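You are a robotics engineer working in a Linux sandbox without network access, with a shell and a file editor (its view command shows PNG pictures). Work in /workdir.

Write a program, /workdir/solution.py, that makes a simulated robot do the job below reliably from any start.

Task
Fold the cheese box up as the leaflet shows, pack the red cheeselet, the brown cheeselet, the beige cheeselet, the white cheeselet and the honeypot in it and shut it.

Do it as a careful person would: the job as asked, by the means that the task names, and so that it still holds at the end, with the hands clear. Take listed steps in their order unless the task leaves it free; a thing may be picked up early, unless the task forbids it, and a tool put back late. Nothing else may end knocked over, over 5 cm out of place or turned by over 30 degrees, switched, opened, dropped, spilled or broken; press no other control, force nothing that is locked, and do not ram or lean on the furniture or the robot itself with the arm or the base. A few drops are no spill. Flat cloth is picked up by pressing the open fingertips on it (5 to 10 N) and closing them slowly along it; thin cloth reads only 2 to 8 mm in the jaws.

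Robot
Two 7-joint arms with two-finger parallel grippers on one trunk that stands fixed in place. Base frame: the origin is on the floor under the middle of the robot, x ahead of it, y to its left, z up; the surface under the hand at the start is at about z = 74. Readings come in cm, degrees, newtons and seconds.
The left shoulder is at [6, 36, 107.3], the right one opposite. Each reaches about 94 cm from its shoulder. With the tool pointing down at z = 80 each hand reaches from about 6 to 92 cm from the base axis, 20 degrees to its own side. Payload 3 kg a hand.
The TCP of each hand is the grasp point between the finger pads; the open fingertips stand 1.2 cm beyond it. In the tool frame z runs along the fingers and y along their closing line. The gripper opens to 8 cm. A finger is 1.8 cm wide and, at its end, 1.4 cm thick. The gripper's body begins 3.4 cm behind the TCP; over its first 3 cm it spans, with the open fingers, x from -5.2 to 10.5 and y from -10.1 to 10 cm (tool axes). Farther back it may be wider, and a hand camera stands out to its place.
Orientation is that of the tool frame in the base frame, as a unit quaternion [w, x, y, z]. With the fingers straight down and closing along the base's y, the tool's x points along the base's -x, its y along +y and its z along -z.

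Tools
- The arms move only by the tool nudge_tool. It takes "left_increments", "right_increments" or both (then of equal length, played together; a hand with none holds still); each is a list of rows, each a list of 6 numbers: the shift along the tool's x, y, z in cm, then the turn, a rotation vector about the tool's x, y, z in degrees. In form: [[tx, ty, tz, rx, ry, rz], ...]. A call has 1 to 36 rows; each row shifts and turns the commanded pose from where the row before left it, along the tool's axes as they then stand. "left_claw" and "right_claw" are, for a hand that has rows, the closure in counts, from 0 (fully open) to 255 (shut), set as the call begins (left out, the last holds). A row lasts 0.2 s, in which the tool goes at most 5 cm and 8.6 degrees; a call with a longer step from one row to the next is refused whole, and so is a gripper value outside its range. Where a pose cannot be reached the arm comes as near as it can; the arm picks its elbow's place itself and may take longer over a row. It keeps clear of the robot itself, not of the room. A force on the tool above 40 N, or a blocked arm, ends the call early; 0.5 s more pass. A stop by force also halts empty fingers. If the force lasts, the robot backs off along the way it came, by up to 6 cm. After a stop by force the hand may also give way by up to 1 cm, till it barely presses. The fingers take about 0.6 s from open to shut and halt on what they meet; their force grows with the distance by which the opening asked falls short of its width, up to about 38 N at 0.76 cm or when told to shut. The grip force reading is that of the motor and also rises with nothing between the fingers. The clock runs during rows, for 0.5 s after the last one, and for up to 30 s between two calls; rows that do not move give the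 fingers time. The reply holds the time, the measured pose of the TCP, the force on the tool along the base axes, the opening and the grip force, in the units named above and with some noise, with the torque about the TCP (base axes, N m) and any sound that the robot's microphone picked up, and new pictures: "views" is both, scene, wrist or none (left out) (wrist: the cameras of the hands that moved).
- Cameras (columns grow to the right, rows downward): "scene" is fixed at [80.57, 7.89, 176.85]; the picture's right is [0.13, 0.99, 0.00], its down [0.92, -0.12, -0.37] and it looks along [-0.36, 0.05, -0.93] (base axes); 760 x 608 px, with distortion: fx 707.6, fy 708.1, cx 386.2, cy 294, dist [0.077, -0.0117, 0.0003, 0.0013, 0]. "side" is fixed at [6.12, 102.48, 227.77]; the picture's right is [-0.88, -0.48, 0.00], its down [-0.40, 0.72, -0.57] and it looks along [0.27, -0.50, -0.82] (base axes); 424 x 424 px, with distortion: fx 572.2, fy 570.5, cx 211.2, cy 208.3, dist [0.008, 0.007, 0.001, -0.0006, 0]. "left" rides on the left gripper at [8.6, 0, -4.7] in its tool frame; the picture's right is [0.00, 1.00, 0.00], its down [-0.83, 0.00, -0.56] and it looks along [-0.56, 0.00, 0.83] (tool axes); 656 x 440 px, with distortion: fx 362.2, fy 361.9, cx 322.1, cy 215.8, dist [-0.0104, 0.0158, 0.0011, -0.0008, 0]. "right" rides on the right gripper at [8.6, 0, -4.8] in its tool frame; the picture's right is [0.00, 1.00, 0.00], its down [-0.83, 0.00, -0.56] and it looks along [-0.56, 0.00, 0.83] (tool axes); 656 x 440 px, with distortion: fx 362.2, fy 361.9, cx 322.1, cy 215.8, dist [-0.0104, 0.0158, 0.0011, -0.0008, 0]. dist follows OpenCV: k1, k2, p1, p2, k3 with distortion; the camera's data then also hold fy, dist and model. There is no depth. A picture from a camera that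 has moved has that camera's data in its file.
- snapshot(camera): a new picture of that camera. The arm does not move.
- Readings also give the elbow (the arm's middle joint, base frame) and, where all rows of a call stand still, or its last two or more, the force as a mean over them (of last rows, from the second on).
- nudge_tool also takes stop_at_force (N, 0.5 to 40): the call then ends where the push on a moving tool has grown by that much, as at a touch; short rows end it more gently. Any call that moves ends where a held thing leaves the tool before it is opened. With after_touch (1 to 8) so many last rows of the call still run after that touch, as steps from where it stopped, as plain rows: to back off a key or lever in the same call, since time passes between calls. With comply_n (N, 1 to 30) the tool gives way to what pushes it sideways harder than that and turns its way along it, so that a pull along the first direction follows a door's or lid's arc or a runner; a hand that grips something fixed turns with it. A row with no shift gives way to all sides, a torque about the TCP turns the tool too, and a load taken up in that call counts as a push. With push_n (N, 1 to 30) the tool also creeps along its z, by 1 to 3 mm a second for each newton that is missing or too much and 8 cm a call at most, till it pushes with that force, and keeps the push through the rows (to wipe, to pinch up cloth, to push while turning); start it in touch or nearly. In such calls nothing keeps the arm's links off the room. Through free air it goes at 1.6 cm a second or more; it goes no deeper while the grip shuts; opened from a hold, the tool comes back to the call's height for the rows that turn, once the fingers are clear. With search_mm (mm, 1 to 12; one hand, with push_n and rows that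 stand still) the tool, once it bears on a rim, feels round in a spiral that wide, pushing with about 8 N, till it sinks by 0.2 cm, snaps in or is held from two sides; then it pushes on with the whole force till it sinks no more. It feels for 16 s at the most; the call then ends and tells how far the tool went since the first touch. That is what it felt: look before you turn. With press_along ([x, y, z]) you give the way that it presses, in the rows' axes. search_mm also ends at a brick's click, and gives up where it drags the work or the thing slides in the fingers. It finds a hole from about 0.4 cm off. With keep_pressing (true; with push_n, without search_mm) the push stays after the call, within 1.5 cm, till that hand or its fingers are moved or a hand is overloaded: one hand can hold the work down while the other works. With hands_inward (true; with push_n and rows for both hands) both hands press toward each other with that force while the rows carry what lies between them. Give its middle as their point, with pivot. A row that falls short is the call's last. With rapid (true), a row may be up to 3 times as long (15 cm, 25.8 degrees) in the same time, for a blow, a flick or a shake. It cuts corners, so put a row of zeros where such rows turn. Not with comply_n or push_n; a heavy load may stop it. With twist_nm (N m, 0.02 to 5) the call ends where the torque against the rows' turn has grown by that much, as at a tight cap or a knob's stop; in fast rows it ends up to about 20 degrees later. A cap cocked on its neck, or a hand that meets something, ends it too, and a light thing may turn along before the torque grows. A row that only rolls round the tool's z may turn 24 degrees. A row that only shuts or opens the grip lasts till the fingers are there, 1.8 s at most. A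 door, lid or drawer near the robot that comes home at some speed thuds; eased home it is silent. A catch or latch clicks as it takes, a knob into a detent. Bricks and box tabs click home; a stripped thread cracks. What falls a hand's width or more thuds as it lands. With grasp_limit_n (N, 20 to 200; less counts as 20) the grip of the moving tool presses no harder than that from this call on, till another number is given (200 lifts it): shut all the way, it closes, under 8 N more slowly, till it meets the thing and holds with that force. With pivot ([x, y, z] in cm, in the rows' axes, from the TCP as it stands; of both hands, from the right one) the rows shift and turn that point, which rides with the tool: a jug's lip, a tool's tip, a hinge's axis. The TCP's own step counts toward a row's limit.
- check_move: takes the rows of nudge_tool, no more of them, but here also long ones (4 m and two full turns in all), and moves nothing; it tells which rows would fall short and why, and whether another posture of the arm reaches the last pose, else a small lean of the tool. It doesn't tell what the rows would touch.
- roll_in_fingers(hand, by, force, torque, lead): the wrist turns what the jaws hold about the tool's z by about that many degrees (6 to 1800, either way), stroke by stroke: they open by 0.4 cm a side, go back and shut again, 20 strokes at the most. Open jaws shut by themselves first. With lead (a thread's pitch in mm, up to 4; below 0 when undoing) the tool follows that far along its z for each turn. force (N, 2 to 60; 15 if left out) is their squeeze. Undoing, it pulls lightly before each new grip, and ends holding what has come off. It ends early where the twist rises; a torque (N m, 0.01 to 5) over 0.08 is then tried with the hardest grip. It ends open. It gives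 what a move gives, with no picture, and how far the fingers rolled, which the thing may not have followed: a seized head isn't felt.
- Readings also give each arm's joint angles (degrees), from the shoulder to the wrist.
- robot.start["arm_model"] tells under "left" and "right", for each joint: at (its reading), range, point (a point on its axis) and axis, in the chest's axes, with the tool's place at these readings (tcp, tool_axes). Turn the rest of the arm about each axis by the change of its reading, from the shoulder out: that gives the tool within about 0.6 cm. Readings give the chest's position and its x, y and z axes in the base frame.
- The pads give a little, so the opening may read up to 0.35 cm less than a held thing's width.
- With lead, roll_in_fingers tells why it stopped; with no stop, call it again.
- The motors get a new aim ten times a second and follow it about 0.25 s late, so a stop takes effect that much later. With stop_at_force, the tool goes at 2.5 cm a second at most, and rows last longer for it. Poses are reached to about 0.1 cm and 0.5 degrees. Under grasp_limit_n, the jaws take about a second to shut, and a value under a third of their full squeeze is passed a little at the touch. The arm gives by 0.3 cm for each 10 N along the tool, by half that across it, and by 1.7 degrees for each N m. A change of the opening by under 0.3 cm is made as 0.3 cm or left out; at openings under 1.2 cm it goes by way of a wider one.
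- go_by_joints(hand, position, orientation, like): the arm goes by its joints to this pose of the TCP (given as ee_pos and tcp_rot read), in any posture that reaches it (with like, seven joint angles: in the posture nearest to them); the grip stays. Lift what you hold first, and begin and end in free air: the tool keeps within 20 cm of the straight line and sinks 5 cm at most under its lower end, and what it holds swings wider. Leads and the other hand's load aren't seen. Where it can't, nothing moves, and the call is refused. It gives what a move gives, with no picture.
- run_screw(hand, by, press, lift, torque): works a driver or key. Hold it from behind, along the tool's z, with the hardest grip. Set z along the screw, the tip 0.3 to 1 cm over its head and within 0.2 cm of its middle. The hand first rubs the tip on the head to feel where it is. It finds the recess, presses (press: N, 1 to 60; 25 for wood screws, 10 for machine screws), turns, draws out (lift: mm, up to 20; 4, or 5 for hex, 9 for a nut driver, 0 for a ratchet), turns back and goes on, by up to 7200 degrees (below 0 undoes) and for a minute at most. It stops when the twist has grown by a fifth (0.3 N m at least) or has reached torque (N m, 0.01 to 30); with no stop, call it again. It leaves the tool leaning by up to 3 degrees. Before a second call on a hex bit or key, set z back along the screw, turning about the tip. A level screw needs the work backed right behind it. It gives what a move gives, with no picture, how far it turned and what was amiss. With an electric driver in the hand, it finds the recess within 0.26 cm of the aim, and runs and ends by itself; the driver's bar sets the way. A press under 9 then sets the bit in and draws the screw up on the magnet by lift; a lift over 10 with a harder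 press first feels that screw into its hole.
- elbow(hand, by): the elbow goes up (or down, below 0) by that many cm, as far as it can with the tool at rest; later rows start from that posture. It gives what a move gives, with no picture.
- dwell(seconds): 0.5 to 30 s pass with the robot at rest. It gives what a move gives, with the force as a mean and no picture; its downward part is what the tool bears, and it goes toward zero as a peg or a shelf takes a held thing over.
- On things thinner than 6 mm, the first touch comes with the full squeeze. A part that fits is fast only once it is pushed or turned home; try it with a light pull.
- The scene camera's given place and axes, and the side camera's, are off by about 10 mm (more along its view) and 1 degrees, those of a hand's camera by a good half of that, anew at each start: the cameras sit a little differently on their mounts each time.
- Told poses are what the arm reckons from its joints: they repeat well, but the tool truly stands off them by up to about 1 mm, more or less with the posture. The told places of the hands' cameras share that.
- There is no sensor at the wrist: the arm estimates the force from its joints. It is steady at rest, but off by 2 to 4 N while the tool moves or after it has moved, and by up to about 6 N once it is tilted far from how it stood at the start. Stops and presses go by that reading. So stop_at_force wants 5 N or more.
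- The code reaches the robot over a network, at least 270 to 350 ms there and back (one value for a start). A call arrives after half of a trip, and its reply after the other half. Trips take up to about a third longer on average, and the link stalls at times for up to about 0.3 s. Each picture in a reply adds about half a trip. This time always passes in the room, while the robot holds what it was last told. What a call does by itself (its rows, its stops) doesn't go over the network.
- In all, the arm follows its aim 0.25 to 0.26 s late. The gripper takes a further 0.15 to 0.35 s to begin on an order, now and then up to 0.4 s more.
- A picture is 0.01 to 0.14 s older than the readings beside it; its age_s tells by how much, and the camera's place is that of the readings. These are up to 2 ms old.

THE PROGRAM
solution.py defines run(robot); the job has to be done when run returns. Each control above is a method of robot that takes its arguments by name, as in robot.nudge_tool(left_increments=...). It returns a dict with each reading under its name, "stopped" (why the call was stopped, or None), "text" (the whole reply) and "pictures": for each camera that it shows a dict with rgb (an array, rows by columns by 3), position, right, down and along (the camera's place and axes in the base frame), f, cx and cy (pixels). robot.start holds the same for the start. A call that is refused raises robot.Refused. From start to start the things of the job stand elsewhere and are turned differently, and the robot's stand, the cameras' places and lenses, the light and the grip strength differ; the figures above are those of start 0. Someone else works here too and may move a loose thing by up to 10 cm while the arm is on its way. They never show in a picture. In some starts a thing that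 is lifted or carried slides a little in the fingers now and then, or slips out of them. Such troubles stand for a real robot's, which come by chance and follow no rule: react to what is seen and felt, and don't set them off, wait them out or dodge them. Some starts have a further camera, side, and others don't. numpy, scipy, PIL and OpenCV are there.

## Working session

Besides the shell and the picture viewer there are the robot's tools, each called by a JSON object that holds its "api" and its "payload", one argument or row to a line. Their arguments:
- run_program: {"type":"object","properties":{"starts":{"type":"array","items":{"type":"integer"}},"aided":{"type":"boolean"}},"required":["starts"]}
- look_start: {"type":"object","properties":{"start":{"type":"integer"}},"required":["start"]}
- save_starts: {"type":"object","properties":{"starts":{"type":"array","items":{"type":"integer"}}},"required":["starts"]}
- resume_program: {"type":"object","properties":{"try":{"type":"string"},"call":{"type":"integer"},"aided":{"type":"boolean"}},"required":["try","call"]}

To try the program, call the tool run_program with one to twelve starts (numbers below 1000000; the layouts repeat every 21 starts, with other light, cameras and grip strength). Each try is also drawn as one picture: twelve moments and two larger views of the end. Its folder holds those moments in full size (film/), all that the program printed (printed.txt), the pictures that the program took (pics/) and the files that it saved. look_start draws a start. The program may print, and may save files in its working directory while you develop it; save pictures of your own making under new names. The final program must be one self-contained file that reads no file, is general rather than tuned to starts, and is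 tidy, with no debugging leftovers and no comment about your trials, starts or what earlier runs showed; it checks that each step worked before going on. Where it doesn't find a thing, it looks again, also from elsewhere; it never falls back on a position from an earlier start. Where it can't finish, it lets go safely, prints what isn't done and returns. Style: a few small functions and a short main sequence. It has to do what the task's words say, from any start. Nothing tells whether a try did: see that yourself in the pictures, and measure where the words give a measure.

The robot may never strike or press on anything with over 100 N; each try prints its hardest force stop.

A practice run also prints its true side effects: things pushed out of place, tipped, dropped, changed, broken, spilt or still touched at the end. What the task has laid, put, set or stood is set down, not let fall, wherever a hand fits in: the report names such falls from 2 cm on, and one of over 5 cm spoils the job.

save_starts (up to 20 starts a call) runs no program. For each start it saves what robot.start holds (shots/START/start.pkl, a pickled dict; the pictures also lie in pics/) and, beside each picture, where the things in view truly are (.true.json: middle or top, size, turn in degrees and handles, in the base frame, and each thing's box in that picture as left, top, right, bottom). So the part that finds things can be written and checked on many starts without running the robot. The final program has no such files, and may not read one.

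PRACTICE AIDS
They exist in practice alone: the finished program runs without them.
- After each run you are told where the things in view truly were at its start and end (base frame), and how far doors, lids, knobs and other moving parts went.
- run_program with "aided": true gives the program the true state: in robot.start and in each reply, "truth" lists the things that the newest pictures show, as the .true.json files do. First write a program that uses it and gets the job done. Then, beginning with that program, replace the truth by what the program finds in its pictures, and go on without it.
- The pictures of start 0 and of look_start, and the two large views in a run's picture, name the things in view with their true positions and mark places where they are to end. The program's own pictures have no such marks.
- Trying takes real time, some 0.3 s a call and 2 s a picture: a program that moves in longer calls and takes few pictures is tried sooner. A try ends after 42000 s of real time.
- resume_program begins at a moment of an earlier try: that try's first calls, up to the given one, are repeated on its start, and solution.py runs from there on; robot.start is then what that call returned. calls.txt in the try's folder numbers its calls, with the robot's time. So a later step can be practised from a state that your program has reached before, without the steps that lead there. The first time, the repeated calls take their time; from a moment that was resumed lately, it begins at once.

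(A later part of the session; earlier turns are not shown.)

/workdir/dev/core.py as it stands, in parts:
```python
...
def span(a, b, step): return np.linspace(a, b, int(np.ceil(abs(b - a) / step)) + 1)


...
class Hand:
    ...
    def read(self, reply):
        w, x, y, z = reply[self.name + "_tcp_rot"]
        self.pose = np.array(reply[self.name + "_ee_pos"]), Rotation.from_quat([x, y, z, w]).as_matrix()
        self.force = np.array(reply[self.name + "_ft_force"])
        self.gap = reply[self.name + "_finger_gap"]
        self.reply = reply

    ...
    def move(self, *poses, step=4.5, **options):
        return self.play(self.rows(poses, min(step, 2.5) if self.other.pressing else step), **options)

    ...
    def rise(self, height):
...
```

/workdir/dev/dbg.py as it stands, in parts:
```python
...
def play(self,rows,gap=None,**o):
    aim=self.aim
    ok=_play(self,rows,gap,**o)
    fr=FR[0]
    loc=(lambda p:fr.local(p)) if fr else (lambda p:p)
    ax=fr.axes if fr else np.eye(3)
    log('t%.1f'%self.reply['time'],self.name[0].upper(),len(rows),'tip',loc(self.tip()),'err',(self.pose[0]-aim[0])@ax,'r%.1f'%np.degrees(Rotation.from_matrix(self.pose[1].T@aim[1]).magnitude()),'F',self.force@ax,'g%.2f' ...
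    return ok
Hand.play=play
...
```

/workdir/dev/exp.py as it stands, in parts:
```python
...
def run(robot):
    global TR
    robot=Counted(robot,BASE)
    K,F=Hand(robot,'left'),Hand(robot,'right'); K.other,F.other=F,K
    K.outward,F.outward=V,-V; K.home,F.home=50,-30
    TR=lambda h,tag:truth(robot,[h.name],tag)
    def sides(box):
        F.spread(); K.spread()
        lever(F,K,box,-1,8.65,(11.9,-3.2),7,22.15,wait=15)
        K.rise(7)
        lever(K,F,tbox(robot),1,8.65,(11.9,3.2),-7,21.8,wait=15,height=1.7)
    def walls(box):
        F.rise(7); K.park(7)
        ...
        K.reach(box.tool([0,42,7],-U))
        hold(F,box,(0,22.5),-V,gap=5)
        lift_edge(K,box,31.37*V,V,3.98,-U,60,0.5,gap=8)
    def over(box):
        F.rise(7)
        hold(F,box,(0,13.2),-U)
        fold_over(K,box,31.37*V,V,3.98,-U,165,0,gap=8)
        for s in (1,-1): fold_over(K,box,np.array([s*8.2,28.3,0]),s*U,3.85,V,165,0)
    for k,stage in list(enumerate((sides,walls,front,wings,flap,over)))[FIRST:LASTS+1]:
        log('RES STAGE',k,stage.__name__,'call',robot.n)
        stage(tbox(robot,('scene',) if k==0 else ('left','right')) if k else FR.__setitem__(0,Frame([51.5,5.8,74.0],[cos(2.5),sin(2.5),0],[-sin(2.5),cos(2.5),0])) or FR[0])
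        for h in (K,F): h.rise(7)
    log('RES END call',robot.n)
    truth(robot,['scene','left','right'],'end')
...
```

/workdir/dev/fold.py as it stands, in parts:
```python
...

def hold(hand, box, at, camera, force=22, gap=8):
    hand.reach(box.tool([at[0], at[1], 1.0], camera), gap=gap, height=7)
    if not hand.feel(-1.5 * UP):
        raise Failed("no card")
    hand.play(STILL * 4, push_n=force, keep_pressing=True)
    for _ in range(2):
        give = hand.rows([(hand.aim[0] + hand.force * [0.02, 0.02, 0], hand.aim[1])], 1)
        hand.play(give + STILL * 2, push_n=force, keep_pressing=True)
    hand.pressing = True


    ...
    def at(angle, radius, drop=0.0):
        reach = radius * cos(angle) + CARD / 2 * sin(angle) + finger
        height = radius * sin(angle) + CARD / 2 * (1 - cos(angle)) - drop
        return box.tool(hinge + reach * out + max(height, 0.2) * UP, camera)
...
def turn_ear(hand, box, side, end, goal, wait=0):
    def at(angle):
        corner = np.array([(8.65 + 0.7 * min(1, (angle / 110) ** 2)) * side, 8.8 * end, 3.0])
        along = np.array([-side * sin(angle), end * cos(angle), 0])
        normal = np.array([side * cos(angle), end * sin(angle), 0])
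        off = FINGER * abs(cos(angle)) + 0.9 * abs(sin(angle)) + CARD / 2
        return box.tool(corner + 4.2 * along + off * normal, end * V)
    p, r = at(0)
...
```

```bash
cd /workdir; cat > dev/ev <<'E'
#!/bin/bash
# events with the move before on the same line
/workdir/dev/cl 400 | grep -v CLEARANCE | python3 -c "
import sys,re
prev=''
for l in sys.stdin:
    l=l.strip()
    if l.startswith('TRUTH'):
        l=re.sub(r', 7\d\.\d\]',']',l); print(l[6:],'|',prev); prev=''
    elif l.startswith('RES') or re.search('LIMIT|reach|heard|short',l): print(l[:200])
    else:
        m=re.match(r't\S+ (.) \d+ tip (\[.*?\]) F (\[.*?\])',l)
        prev=(m.group(1)+' '+' '.join('%.1f'%float(x) for x in m.group(2)[1:-1].split())+' F '+' '.join('%.0f'%float(x) for x in m.group(3)[1:-1].split())) if m else l
"; /workdir/dev/lg | grep CLEARANCE | sort -k3 -n | head -2; tail -1 $(ls -d /workdir/runs/* | tail -1)/printed.txt
E
chmod +x dev/ev; dev/ev
```

```text
RES STAGE 0 sides call 0
RES off -0.14
lifted [48.2, 5.8, 80.9] 3.0 51 BW=20.3 LS=50.8 RS=12.3 | L 5.4 7.1 17.9 F 8 -1 5
rest [51.2, 5.5] 2.0 0 BW=5.1 LS=21.4 | R -11.8 -3.4 6.9 F -0 0 -1
box [51.2, 5.5] 2.0 0 BW=5.1 LS=21.4 | 
RES off 0.06
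lifted [54.4, 5.5, 80.7] 3.0 49 BW=19.6 LS=44.8 RS=47.9 | R -3.6 -7.1 16.6 F -5 -0 1
rest [51.5, 5.4] 3.0 0 BW=5.2 LS=27.8 RS=19.9 | L 11.9 3.2 7.0 F 2 -1 0
RES STAGE 1 walls call 42
box [51.5, 5.4] 3.0 0 BW=5.2 LS=27.8 RS=19.9 | 
40 [51.5, 5.4] 3.0 0 BW=5.1 LS=27.8 RS=36.2 | L 13.9 -3.1 2.0 F 2 -0 -1
over [51.4, 5.4] 3.0 0 BW=2.9 LS=27.8 RBE=-3.9 RFE=-2.6 RS=136.3 | L 7.2 -3.2 2.8 F 2 2 7
rest [51.4, 5.4] 3.0 0 BW=2.6 LS=27.8 RS=81.2 | L 12.6 -3.0 6.9 F 0 1 0
40 [51.5, 5.4] 3.0 0 BW=2.6 LS=38.1 RS=81.1 | L -13.9 -3.1 2.0 F -1 0 -2
over [51.6, 5.5] 3.0 0 BW=2.5 LBE=-4.3 LFE=-4.0 LS=137.3 RS=81.1 | L -7.2 -3.0 2.7 F -4 3 6
rest [51.6, 5.5] 3.0 0 BW=2.6 LS=81.8 RS=81.1 | L -12.6 -3.0 6.9 F 0 1 0
t257.7 L 25 tip [-4.89 8.57 2.85] F [0.51 0.17 -1. ] g0.00 oF [0.49 -0.13 0.6 ] LIMIT
ear rest [53.0, 2.5] 3.0 0 LBE=58.6 | L -6.1 12.3 7.0 F -0 -0 -0
ear rest [53.1, 2.6] 4.0 0 | L 5.9 12.3 7.1 F -1 -1 -2
ear rest [52.0, 2.3] 1.0 0 RS=82.9 | R 6.1 -12.3 7.0 F -0 -0 0
t322.9 R 25 tip [-4.53 -10.62 3.06] F [0.9 0.05 1.5 ] g0.00 oF [1.29 -0.27 3.3 ] LIMIT
ear rest [56.0, 8.6] 7.0 0 LBE=58.4 LFE=2.5 | R -6.0 -12.4 6.9 F 1 1 -0
RES STAGE 2 front call 102
box [56.0, 8.6] 7.0 0 LBE=58.4 LFE=2.5 | L 0.2 19.9 6.9 F 1 1 -0
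RES off 0.02
lifted [56.0, 8.7] 7.0 0 IW=6.1 LBE=58.3 LFE=2.4 | R -0.1 -17.1 8.5 F 1 -0 1
96 [56.0, 8.7] 7.0 0 IW=6.1 LBE=58.3 LFE=2.4 | R -0.1 -11.0 9.1 F -0 -0 1
over [56.0, 8.7] 7.0 0 IW=6.1 LBE=58.3 LFE=2.4 | R 0.0 -7.8 5.3 F 1 1 1
pumped [56.1, 8.7] 7.0 0 IW=6.1 LBE=58.3 LFE=2.4 | R -0.0 -7.9 5.2 F 0 0 0
pumped [56.1, 8.7] 7.0 0 IW=6.1 LBE=58.3 LFE=2.4 | R -0.0 -7.9 5.3 F -1 0 2
pumped [56.1, 8.7] 7.0 0 IW=6.1 LBE=58.3 LFE=2.4 | R -0.1 -7.9 5.3 F -0 1 1
down [56.1, 8.7] 7.0 0 IW=6.1 LBE=58.3 LFE=2.4 | R -0.0 -8.0 1.5 F -0 -0 0
RES call 138
RES 2.2 2.2 0.1
2.2 [56.0, 8.7] 7.0 0 IW=6.1 LBE=58.3 LFE=2.4 LS=73.2 RS=82.0 | R 0.0 -8.3 1.1 F -0 1 1
RES shut 0.0 30.6
shut [56.0, 8.7] 7.0 0 IW=6.1 LBE=58.3 LFE=2.4 LS=73.2 RS=82.0 | R 0.0 -8.6 1.1 F -0 1 1
RES 8 0.0 30.4
8 [56.0, 8.7] 7.0 0 IW=6.1 LBE=58.3 LFE=2.4 LS=73.2 RS=82.0 | R 0.0 -8.8 1.2 F 0 1 0
RES -3 0.0 30.5
-3 [56.0, 8.7] 7.0 0 IW=6.1 LBE=58.3 LFE=2.4 LS=73.2 RS=82.0 | R 0.1 -8.7 1.1 F -0 1 -0
RES 8 0.0 30.2
8 [56.0, 8.7] 7.0 0 IW=6.1 LBE=58.3 LFE=2.4 LS=73.2 RS=82.0 | R -0.0 -8.8 1.2 F 0 0 1
RES -3 0.0 30.5
-3 [56.0, 8.7] 7.0 0 IW=6.1 LBE=58.3 LFE=2.4 LS=73.2 RS=82.0 | R -0.0 -8.8 1.1 F -1 0 0
RES open 4.0 0.1
open [56.0, 8.7] 7.0 0 IW=6.1 LBE=58.3 LFE=2.4 LS=73.2 RS=82.0 | R -0.0 -8.8 1.1 F 1 1 1
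pressed [56.0, 8.7] 7.0 0 IW=6.1 LBE=58.3 LFE=2.4 LS=73.2 RS=82.0 | R -0.1 -8.7 2.2 F 1 1 1
RES END call 162
end [56.0, 8.7] 7.0 0 IW=6.1 LBE=58.3 LFE=2.4 LS=73.2 RS=82.0 | R -0.2 -8.7 7.0 F 0 -0 1
RES CLEARANCE 0.9 left [-0.04 13.16  2.92]
RES CLEARANCE 0.9 right [ 0.   -7.93  6.05]
```

```bash
cd /workdir; dev/lg | grep -B3 -A3 "limit" | cut -c1-260; grep -n -i -E "limit|stop" runs/043_start15/calls.txt | grep -i limit | cut -c1-400; sed -n '72,80p' runs/043_start15/calls.txt | cut -c1-300; for r in runs/0[2-4]*; do n=$(grep -c "passed its limit\|STOP row.*limit" $r/log.txt 2>/dev/null); [ "$n" != 0 ] && echo $r $n; done
```

```text
t248.8 L 2 tip [-12.59  -3.05   6.94] err [-0.   -0.05 -0.06] r0.3 F [0.37 1.38 0.1 ] g0.00 E [ 22  28 135] oF [-0.44 -0.68 21.4 ]  
   TRUTH rest [51.6, 5.5, 74.2] 3.0 0 BW=2.6 FW=-0.0 IW=0.1 LBE=-1.1 LFE=-1.0 LS=81.8 RFE=-1.2 RS=81.1 WT=-0.1
t252.0 L 9 tip [-12.7   12.93   2.9 ] err [-0.02 -0.07 -0.1 ] r0.1 F [0.07 1.3  0.7 ] g0.00 E [ 22  32 136] oF [-0.69  0.24 21.9 ]  
t257.7 L 25 tip [-4.89  8.57  2.85] err [ 0.39  1.85 -0.15] r0.3 F [ 0.51  0.17 -1.  ] g0.00 E [ 25  32 133] oF [ 0.49 -0.13  0.6 ] STOP row 24 (right hand): the force on the tool passed its limit at 4 
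t260.3 L 9 tip [-6.07 12.36  3.07] err [-0.04  0.06  0.07] r0.3 F [ 0.24 -1.11  0.6 ] g0.00 E [ 24  33 134] oF [-0.07  0.5   0.2 ]  
t261.6 L 2 tip [-6.12 12.35  7.  ] err [-0.08  0.05  0.  ] r0.4 F [-0.12 -0.39 -0.4 ] g0.00 E [ 20  34 136] oF [-0.06  0.8  -0.1 ]  
   TRUTH ear rest [53.0, 2.5, 74.2] 3.0 0 BW=0.0 FW=0.0 IW=0.4 LBE=58.6 LFE=-0.9 LLW=1.4 LID=0.0 RFE=-1.2 WT=-0.4
--
   TRUTH ear rest [52.0, 2.3, 74.2] 1.0 0 BW=-1.2 FW=0.3 LLW=1.4 LID=1.0 FLAP=0.1 RFE=-0.8 RLW=1.4 RS=82.9 WT=-0.1
t313.4 R 10 tip [  4.87 -35.78   6.95] err [ 0.07 -0.08 -0.05] r0.1 F [ 0.14  0.79 -0.7 ] g0.00 E [ 26 -43 132] oF [-0.3  -3.79 22.5 ]  
t318.1 R 19 tip [-12.6  -13.06   3.  ] err [ 0.08 -0.06  0.  ] r0.1 F [-0.26  0.71  0.3 ] g0.00 E [ 26 -32 133] oF [-1.31 -3.94 23.5 ]  
t322.9 R 25 tip [ -4.53 -10.62   3.06] err [ 0.76 -3.9   0.06] r1.6 F [0.9  0.05 1.5 ] g0.00 E [ 29 -32 130] oF [ 1.29 -0.27  3.3 ] STOP row 20 (left hand): the force on the tool passed its limit at 40 
t325.8 R 10 tip [ -6.05 -12.4    2.96] err [-0.02 -0.1  -0.04] r0.2 F [1.71 0.11 0.7 ] g0.00 E [ 28 -33 131] oF [ 0.74 -1.14  5.6 ]  
t327.1 R 2 tip [ -6.03 -12.37   6.94] err [ 0.   -0.07 -0.06] r0.4 F [ 1.04  0.75 -0.4 ] g0.00 E [ 26 -33 133] oF [ 1.42 -1.58  3.2 ]  
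   TRUTH ear rest [56.0, 8.6, 74.2] 7.0 0 BW=-1.4 FW=0.3 IW=0.4 LBE=58.4 LFE=2.5 LLW=0.2 LID=1.1 RBE=-0.8 WT=-0.1
72 257.7 s nudge_tool
73 260.3 s nudge_tool
74 261.6 s nudge_tool
75 261.9 s snapshot
76 265.8 s nudge_tool
77 271.2 s nudge_tool
78 277.2 s nudge_tool
79 279.8 s nudge_tool
80 281.1 s nudge_tool
runs/022_start15 4
runs/025_start15 2
runs/026_start15 1
runs/028_start15 1
runs/035_start15 1
runs/037_start15 1
runs/038_start15 1
runs/040_start15 1
runs/043_start15 2
```

```bash
cd /workdir
sed -i 's/def hold(hand, box, at, camera, force=22, gap=8)/def hold(hand, box, at, camera, force=14, gap=8)/' dev/fold.py
sed -i 's/^    return ok$/    if "limit" in (self.reply["stopped"] or ""): raise Failed(self.reply["stopped"])\n    return ok/' dev/dbg.py
sed -i 's/^BASE,FIRST,LASTS=.*/BASE,FIRST,LASTS=42,1,2/' dev/exp.py; dev/mk
```

```text
(no output)
```

{"api": "resume_program", "payload": {
  "try": "043_start15",
  "call": 42,
  "aided": true
}}

```text
start 15: the program crashed; ended at 252 s after 30 calls; force stops 1, the hardest at 40 N; side effects: pw box inner is still touched; picture: runs/044_start15/film.png
truly, at the start (base frame, cm): cheese box middle [51.5, 5.8, 74.1], turned 3.0 degrees; red cheeselet middle [44.6, 47.6, 75.2], turned 106.0 degrees; cheese box inside top [51.5, 6.0, 74.3], turned 3.0 degrees; brown cheeselet middle [63.6, 48.2, 75.2], turned 24.0 degrees; beige cheeselet middle [75.3, 31.6, 75.2], turned 150.0 degrees; white cheeselet middle [60.9, -23.9, 75.2], turned -144.0 degrees; honeypot middle [79.2, -22.6, 75.5], turned 165.0 degrees; cheese box wall top middle [52.1, -8.6, 74.1], turned to -0.0 degrees (shut 90.0, open 0.0); cheese box front wall middle [52.0, -5.8, 74.1], turned to -0.0 degrees (shut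 90.0, open 0.0); cheese box inner wall middle [52.2, -11.3, 74.1], turned to 0.0 degrees (shut 90.0, open 0.0); cheese box left front ear middle [40.9, -6.4, 74.1], turned to -0.0 degrees (shut 90.0, open 0.0); cheese box left lid wing middle [40.4, 28.4, 74.1], turned to 0.0 degrees (shut 90.0, open 0.0); cheese box left side middle [40.4, 5.3, 74.1], turned to 0.0 degrees (shut 90.0, open 0.0); cheese box right front ear middle [63.1, -5.4, 74.1], turned to -0.0 degrees (shut 90.0, open 0.0); cheese box lid middle [50.5, 28.5, 74.1], turned to 0.0 degrees (shut 90.0, open 0.0); cheese box lid flap middle [50.0, 39.1, 74.1], turned to 0.0 degrees (shut 90.0, open 0.0)
truly, at the end (base frame, cm): cheese box middle [52.2, 5.3, 74.2], turned 2.0 degrees; red cheeselet middle [44.6, 47.6, 75.2], turned 106.0 degrees; cheese box inside top [52.2, 5.5, 74.3], turned 2.0 degrees; brown cheeselet middle [63.6, 48.2, 75.2], turned 24.0 degrees; beige cheeselet middle [75.3, 31.6, 75.2], turned 150.0 degrees; white cheeselet middle [60.9, -23.9, 75.2], turned -144.0 degrees; honeypot middle [79.2, -22.6, 75.5], turned 165.0 degrees; cheese box inner wall middle [52.7, -11.8, 74.2], turned to 0.5 degrees (shut 90.0, open 0.0); cheese box left back ear middle [42.8, 16.6, 76.6], turned to 1.1 degrees (shut 90.0, open 0.0); cheese box wall top middle [52.6, -9.1, 74.2], turned to 0.3 degrees (shut 90.0, open 0.0); cheese box front wall middle [52.5, -6.3, 74.2], turned to -1.1 degrees (shut 90.0, open 0.0); cheese box left lid wing middle [41.3, 28.0, 74.4], turned to 1.4 degrees (shut 90.0, open 0.0); cheese box left front ear middle [43.4, -6.7, 76.7], turned to -1.2 degrees (shut 90.0, open 0.0); cheese box right front ear middle [61.6, -6.1, 76.6], turned to -1.3 degrees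 (shut 90.0, open 0.0); cheese box back wall middle [51.8, 16.9, 74.2], turned to 2.5 degrees (shut 90.0, open 0.0); cheese box left side middle [43.1, 5.0, 76.6], turned to 81.4 degrees (shut 90.0, open 0.0)
truly, parts that move: cheese box wall top turns from 90 (shut) to 0 (open) degrees: -0 at the start, -0.1 to 0.5 on the way, 0.3 at the end; cheese box front wall turns from 90 (shut) to 0 (open) degrees: -0 at the start, -1.1 to 2.2 on the way, -1.1 at the end; cheese box inner wall turns from 90 (shut) to 0 (open) degrees: 0 at the start, 0 to 0.7 on the way, 0.5 at the end; cheese box left front ear turns from 90 (shut) to 0 (open) degrees: -0 at the start, -2.5 to 0.4 on the way, -1.2 at the end; cheese box left lid wing turns from 90 (shut) to 0 (open) degrees: 0 at the start, 0 to 1.4 on the way, 1.4 at the end; cheese box left side turns from 90 (shut) to 0 (open) degrees: 0 at the start, 0 to 136.3 on the way, 81.4 at the end; cheese box right front ear turns from 90 (shut) to 0 (open) degrees: -0 at the start, -2 to -0 on the way, -1.3 at the end; cheese box lid turns from 90 (shut) to 0 (open) degrees: 0 at the start, -1.4 to 0 on the way, -1.1 at the end
Traceback (most recent call last):
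  File "solution.py", line 357, in run
    stage(tbox(robot,('scene',) if k==0 else ('left','right')) if k else FR.__setitem__(0,Frame([51.5,5.8,74.0],[cos(2.5),sin(2.5),0],[-sin(2.5),cos(2.5),0])) or FR[0])
    ~~~~~^^^^^^^^^^^^^^^^^^^^^^^^^^^^^^^^^^^^^^^^^^^^^^^^^^^^^^^^^^^^^^^^^^^^^^^^^^^^^^^^^^^^^^^^^^^^^^^^^^^^^^^^^^^^^^^^^^^^^^^^^^^^^^^^^^^^^^^^^^^^^^^^^^^^^^^^^^^^^^^
  File "solution.py", line 333, in walls
    for s in (-1,1): turn_ear(K,box,s,1,140)
                     ~~~~~~~~^^^^^^^^^^^^^^^
  File "solution.py", line 272, in turn_ear
    hand.move(*[at(a) for a in span(0, goal, 6)])
    ~~~~~~~~~^^^^^^^^^^^^^^^^^^^^^^^^^^^^^^^^^^^^
  File "solution.py", line 91, in move
    return self.play(self.rows(poses, min(step, 2.5) if self.other.pressing else step), **options)
           ~~~~~~~~~^^^^^^^^^^^^^^^^^^^^^^^^^^^^^^^^^^^^^^^^^^^^^^^^^^^^^^^^^^^^^^^^^^^^^^^^^^^^^^
  File "solution.py", line 145, in play
    if "limit" in (self.reply["stopped"] or ""): raise Failed(self.reply["stopped"])
                                                 ^^^^^^^^^^^^^^^^^^^^^^^^^^^^^^^^^^^
<run_path>.Failed: stopped in row 3 (left hand): the force on the tool passed its limit at 40 N (the readings are from after the stop); the commanded pose is now the measured one
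```

```bash
cd /workdir; dev/ev
```

```text
RES STAGE 1 walls call 42
box [51.5, 5.4] 3.0 0 BW=5.2 LS=27.8 RS=19.9 | 
40 [51.5, 5.4] 3.0 0 BW=5.2 LS=27.8 RS=36.7 | L 13.9 -2.9 1.9 F 2 -0 -2
over [51.3, 5.4] 4.0 0 BW=2.9 LS=27.8 RBE=-3.9 RFE=-2.0 RS=135.9 | L 7.2 -3.0 2.8 F 2 -0 5
rest [51.3, 5.4] 4.0 0 BW=2.6 LS=27.8 RS=80.9 | L 12.5 -3.0 6.9 F 2 -1 0
40 [51.5, 5.4] 3.0 1 BW=2.7 LS=37.8 RS=80.9 | L -13.9 -3.1 1.9 F -2 1 -0
over [51.8, 5.4] 3.0 0 BW=2.4 LBE=-3.3 LFE=-2.5 LS=136.3 RS=80.9 | L -7.1 -3.0 2.7 F -4 4 4
rest [51.8, 5.4] 3.0 0 BW=2.6 LS=81.1 RS=80.9 | L -12.6 -3.0 7.0 F -0 0 0
t251.5 L 25 tip [-10.47 13.02 2.95] F [-0.5 0.03 0.9 ] g0.98 oF [0.7 -0.04 1.8 ] LIMIT
<run_path>.Failed: stopped in row 3 (left hand): the force on the tool passed its limit at 40 N (the readings are from after the stop); the commanded pose is now the measured one
```

```bash
cd /workdir; dev/lg | tail -4 | cut -c1-200; ls runs/044_start15/film runs/044_start15/pics | tr '\n' ' '; tail -3 runs/044_start15/calls.txt
```

```text
t246.8 L 2 tip [-12.63  -3.05   6.97] err [-0.04 -0.05 -0.03] r0.1 F [-0.18  0.41  0.1 ] g0.00 E [ 25  31 134] oF [ 1.61 -1.69 14.5 ]  
   TRUTH rest [51.8, 5.4, 74.2] 3.0 0 BW=2.6 FW=-0.0 IW=0.0 LBE=-1.1 LFE=-1.2 LS=81.1 RFE=-1.3 RS=80.9 WT=-0.0
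t250.1 L 9 tip [-12.74  12.94   2.94] err [-0.06 -0.06 -0.06] r0.1 F [-0.24 -0.79  1.4 ] g0.00 E [ 23  36 135] oF [-0.22 -0.39 13.3 ]  
t251.5 L 25 tip [-10.47  13.02   2.95] err [-5.18  6.29 -0.05] r0.2 F [-0.5   0.03  0.9 ] g0.98 E [ 24  37 134] oF [ 0.7  -0.04  1.8 ] STOP row 3 (left hand): the force on the tool passed its limit at
runs/044_start15/film: 00_0s.png 01_14s.png 02_31s.png 03_60s.png 04_76s.png 05_87s.png 06_99s.png 07_122s.png 08_139s.png 09_190s.png 10_211s.png 11_252s.png  runs/044_start15/pics: 059_left.json 059_left.png 060_left.json 060_left.png 061_right.json 061_right.png 074_left.json 074_left.png 078_left.json 078_left.png 081_left.json 081_left.png 086_left.json 086_left.png 091_left.json 091_left.png 094_left.json 094_left.png 70 247.2 s snapshot
71 250.1 s nudge_tool
72 251.5 s nudge_tool
```

View /workdir/runs/044_start15/film.png

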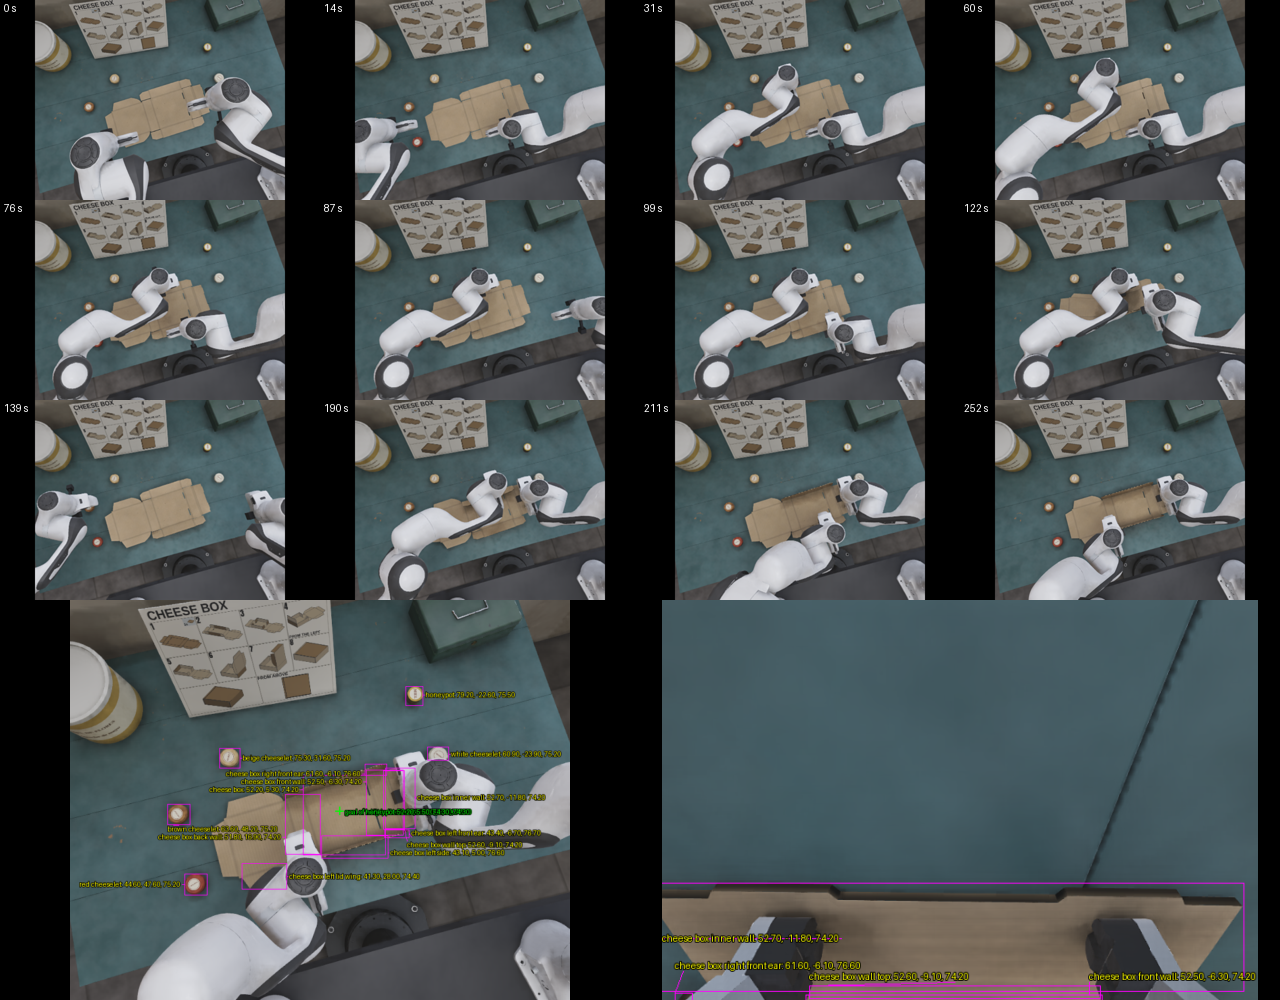

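```bash
cd /workdir
python3 - <<'E'
s=open('dev/fold.py').read()
s=s.replace("off * normal, end * V)","off * normal, -V)").replace("hand.move(*[at(a) for a in span(0, goal, 6)])","hand.move(*[at(a) for a in span(0, goal, 6)], step=0.6)")
open('dev/fold.py','w').write(s)
s=open('dev/exp.py').read()
s=s.replace('''        for s in (-1,1): turn_ear(K,box,s,1,140)
        F.rise(7)
        hold(K,box,(0,19),V)
        for s in (1,-1): turn_ear(F,box,s,-1,140)
''','''    def ears(box):
        F.rise(7)
        hold(K,box,(0,28.5),V)
        for s,e in ((-1,1),(1,1),(1,-1),(-1,-1)): turn_ear(F,box,s,e,140)
''').replace("(sides,walls,front,","(sides,walls,ears,front,").replace("42,1,2","70,2,3")
s=s.replace("    K.outward","    for h in (K,F): h.pressing=h.force[2]>8\n    K.outward")
open('dev/exp.py','w').write(s)
E
dev/mk
```

```text
(no output)
```

{"api": "resume_program", "payload": {
  "try": "044_start15",
  "call": 70,
  "aided": true
}}

```text
start 15: the program crashed; ended at 303 s after 19 calls; force stops 1, the hardest at 43 N; side effects: pw box lid is still touched; pw box right back ear is still touched; picture: runs/045_start15/film.png
truly, at the start (base frame, cm): cheese box middle [51.5, 5.8, 74.1], turned 3.0 degrees; red cheeselet middle [44.6, 47.6, 75.2], turned 106.0 degrees; cheese box inside top [51.5, 6.0, 74.3], turned 3.0 degrees; brown cheeselet middle [63.6, 48.2, 75.2], turned 24.0 degrees; beige cheeselet middle [75.3, 31.6, 75.2], turned 150.0 degrees; white cheeselet middle [60.9, -23.9, 75.2], turned -144.0 degrees; honeypot middle [79.2, -22.6, 75.5], turned 165.0 degrees; cheese box wall top middle [52.1, -8.6, 74.1], turned to -0.0 degrees (shut 90.0, open 0.0); cheese box front wall middle [52.0, -5.8, 74.1], turned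 to -0.0 degrees (shut 90.0, open 0.0); cheese box inner wall middle [52.2, -11.3, 74.1], turned to 0.0 degrees (shut 90.0, open 0.0); cheese box left front ear middle [40.9, -6.4, 74.1], turned to -0.0 degrees (shut 90.0, open 0.0); cheese box left lid wing middle [40.4, 28.4, 74.1], turned to 0.0 degrees (shut 90.0, open 0.0); cheese box left side middle [40.4, 5.3, 74.1], turned to 0.0 degrees (shut 90.0, open 0.0); cheese box right front ear middle [63.1, -5.4, 74.1], turned to -0.0 degrees (shut 90.0, open 0.0); cheese box lid middle [50.5, 28.5, 74.1], turned to 0.0 degrees (shut 90.0, open 0.0); cheese box lid flap middle [50.0, 39.1, 74.1], turned to 0.0 degrees (shut 90.0, open 0.0)
truly, at the end (base frame, cm): cheese box middle [51.6, 4.0, 74.3], turned 1.0 degrees; cheese box inside top [51.6, 4.1, 74.4], turned 1.0 degrees; brown cheeselet middle [63.6, 48.2, 75.2], turned 24.0 degrees; beige cheeselet middle [75.3, 31.6, 75.2], turned 150.0 degrees; white cheeselet middle [60.9, -23.9, 75.2], turned -144.0 degrees; honeypot middle [79.2, -22.6, 75.5], turned 165.0 degrees; cheese box right back ear middle [58.3, 15.7, 75.8], turned to -1.3 degrees (shut 90.0, open 0.0); cheese box lid flap middle [50.8, 37.3, 74.2], turned to 0.1 degrees (shut 90.0, open 0.0); cheese box lid middle [51.1, 26.7, 74.1], turned to 0.0 degrees (shut 90.0, open 0.0); cheese box back wall middle [51.4, 15.6, 74.1], turned to 0.9 degrees (shut 90.0, open 0.0); cheese box right side middle [58.5, 4.2, 76.0], turned to 136.3 degrees (shut 90.0, open 0.0); cheese box left lid wing middle [41.0, 26.8, 74.2], turned to 1.4 degrees (shut 90.0, open 0.0); cheese box right lid wing middle [61.2, 27.3, 74.2], turned to 1.4 degrees (shut 90.0, open 0.0); cheese box left back ear middle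 [41.8, 15.3, 76.4], turned to 3.2 degrees (shut 90.0, open 0.0); cheese box left side middle [42.0, 3.8, 76.5], turned to 65.2 degrees (shut 90.0, open 0.0); cheese box right front ear middle [58.9, -7.6, 76.2], turned to -1.5 degrees (shut 90.0, open 0.0)
truly, parts that move: cheese box wall top turns from 90 (shut) to 0 (open) degrees: -0 at the start, -0.1 to 0.5 on the way, -0 at the end; cheese box front wall turns from 90 (shut) to 0 (open) degrees: -0 at the start, -0.2 to 1 on the way, -0 at the end; cheese box inner wall turns from 90 (shut) to 0 (open) degrees: 0 at the start, 0 to 0.7 on the way, 0 at the end; cheese box left front ear turns from 90 (shut) to 0 (open) degrees: -0 at the start, -2.5 to 0.4 on the way, -1.2 at the end; cheese box left lid wing turns from 90 (shut) to 0 (open) degrees: 0 at the start, 0 to 1.4 on the way, 1.4 at the end; cheese box left side turns from 90 (shut) to 0 (open) degrees: 0 at the start, 0 to 136.3 on the way, 65.2 at the end; cheese box right front ear turns from 90 (shut) to 0 (open) degrees: -0 at the start, -2 to -0 on the way, -1.5 at the end; cheese box lid turns from 90 (shut) to 0 (open) degrees: 0 at the start, -2 to 1.1 on the way, 0 at the end
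Traceback (most recent call last):
  File "solution.py", line 358, in run
    stage(tbox(robot,('scene',) if k==0 else ('left','right')) if k else FR.__setitem__(0,Frame([51.5,5.8,74.0],[cos(2.5),sin(2.5),0],[-sin(2.5),cos(2.5),0])) or FR[0])
    ~~~~~^^^^^^^^^^^^^^^^^^^^^^^^^^^^^^^^^^^^^^^^^^^^^^^^^^^^^^^^^^^^^^^^^^^^^^^^^^^^^^^^^^^^^^^^^^^^^^^^^^^^^^^^^^^^^^^^^^^^^^^^^^^^^^^^^^^^^^^^^^^^^^^^^^^^^^^^^^^^^^^
  File "solution.py", line 337, in ears
    for s,e in ((-1,1),(1,1),(1,-1),(-1,-1)): turn_ear(F,box,s,e,140)
                                              ~~~~~~~~^^^^^^^^^^^^^^^
  File "solution.py", line 275, in turn_ear
    hand.move(*[at(a) for a in span(goal, 60, 10)])
    ~~~~~~~~~^^^^^^^^^^^^^^^^^^^^^^^^^^^^^^^^^^^^^^
  File "solution.py", line 91, in move
    return self.play(self.rows(poses, min(step, 2.5) if self.other.pressing else step), **options)
           ~~~~~~~~~^^^^^^^^^^^^^^^^^^^^^^^^^^^^^^^^^^^^^^^^^^^^^^^^^^^^^^^^^^^^^^^^^^^^^^^^^^^^^^
  File "solution.py", line 145, in play
    if "limit" in (self.reply["stopped"] or ""): raise Failed(self.reply["stopped"])
                                                 ^^^^^^^^^^^^^^^^^^^^^^^^^^^^^^^^^^^
<run_path>.Failed: stopped in row 9 (right hand): the force on the tool passed its limit at 43 N (the readings are from after the stop); the commanded pose is now the measured one
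```

```bash
cd /workdir; dev/ev
```

```text
RES STAGE 2 ears call 70
box [51.8, 5.4] 3.0 0 BW=2.6 LS=81.1 RS=80.9 | 
ear rest [55.4, 5.8] 9.0 0 LS=81.1 RS=80.6 | R -6.0 12.2 7.0 F 1 -0 0
t302.7 R 9 tip [6.28 8.64 3.36] F [0.89 -2.15 8.9 ] g0.00 oF [0.18 1.59 5. ] LIMIT
<run_path>.Failed: stopped in row 9 (right hand): the force on the tool passed its limit at 43 N (the readings are from after the stop); the commanded pose is now the measured one
```

```bash
cd /workdir; ls; ls dev; wc -l dev/*.py
```

```text
__pycache__
dev
pics
runs
shots
solution.py
start0
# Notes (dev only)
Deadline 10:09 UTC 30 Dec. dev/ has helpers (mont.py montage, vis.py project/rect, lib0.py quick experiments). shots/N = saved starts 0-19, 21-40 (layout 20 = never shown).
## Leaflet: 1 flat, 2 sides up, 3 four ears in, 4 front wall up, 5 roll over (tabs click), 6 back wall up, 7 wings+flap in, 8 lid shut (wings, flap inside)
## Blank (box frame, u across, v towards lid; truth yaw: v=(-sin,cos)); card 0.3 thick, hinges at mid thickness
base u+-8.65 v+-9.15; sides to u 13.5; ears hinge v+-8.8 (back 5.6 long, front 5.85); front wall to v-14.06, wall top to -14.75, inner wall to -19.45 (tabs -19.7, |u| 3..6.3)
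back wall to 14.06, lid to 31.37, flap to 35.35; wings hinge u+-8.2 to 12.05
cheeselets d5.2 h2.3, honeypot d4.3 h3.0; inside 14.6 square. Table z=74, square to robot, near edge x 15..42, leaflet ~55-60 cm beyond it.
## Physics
TCP z at touch: table +1.25, card +1.49. Crease: rest ~ 0.6*(max-13deg); 0.43 Ncm/deg for 17 cm crease.
a.png
arm.py
b.png
cl
core.py
dbg.py
ev
exp.py
exp_full.py
fold.py
guard.py
lg
lib0.py
m0.png
m12.png
m18.png
m6.png
mk
mont.py
rs
top.py
tr
vis.py
   33 dev/arm.py
  130 dev/core.py
   67 dev/dbg.py
   52 dev/exp.py
   22 dev/exp_full.py
  113 dev/fold.py
   30 dev/guard.py
   43 dev/lib0.py
   17 dev/mont.py
   15 dev/top.py
   14 dev/vis.py
  536 total
```

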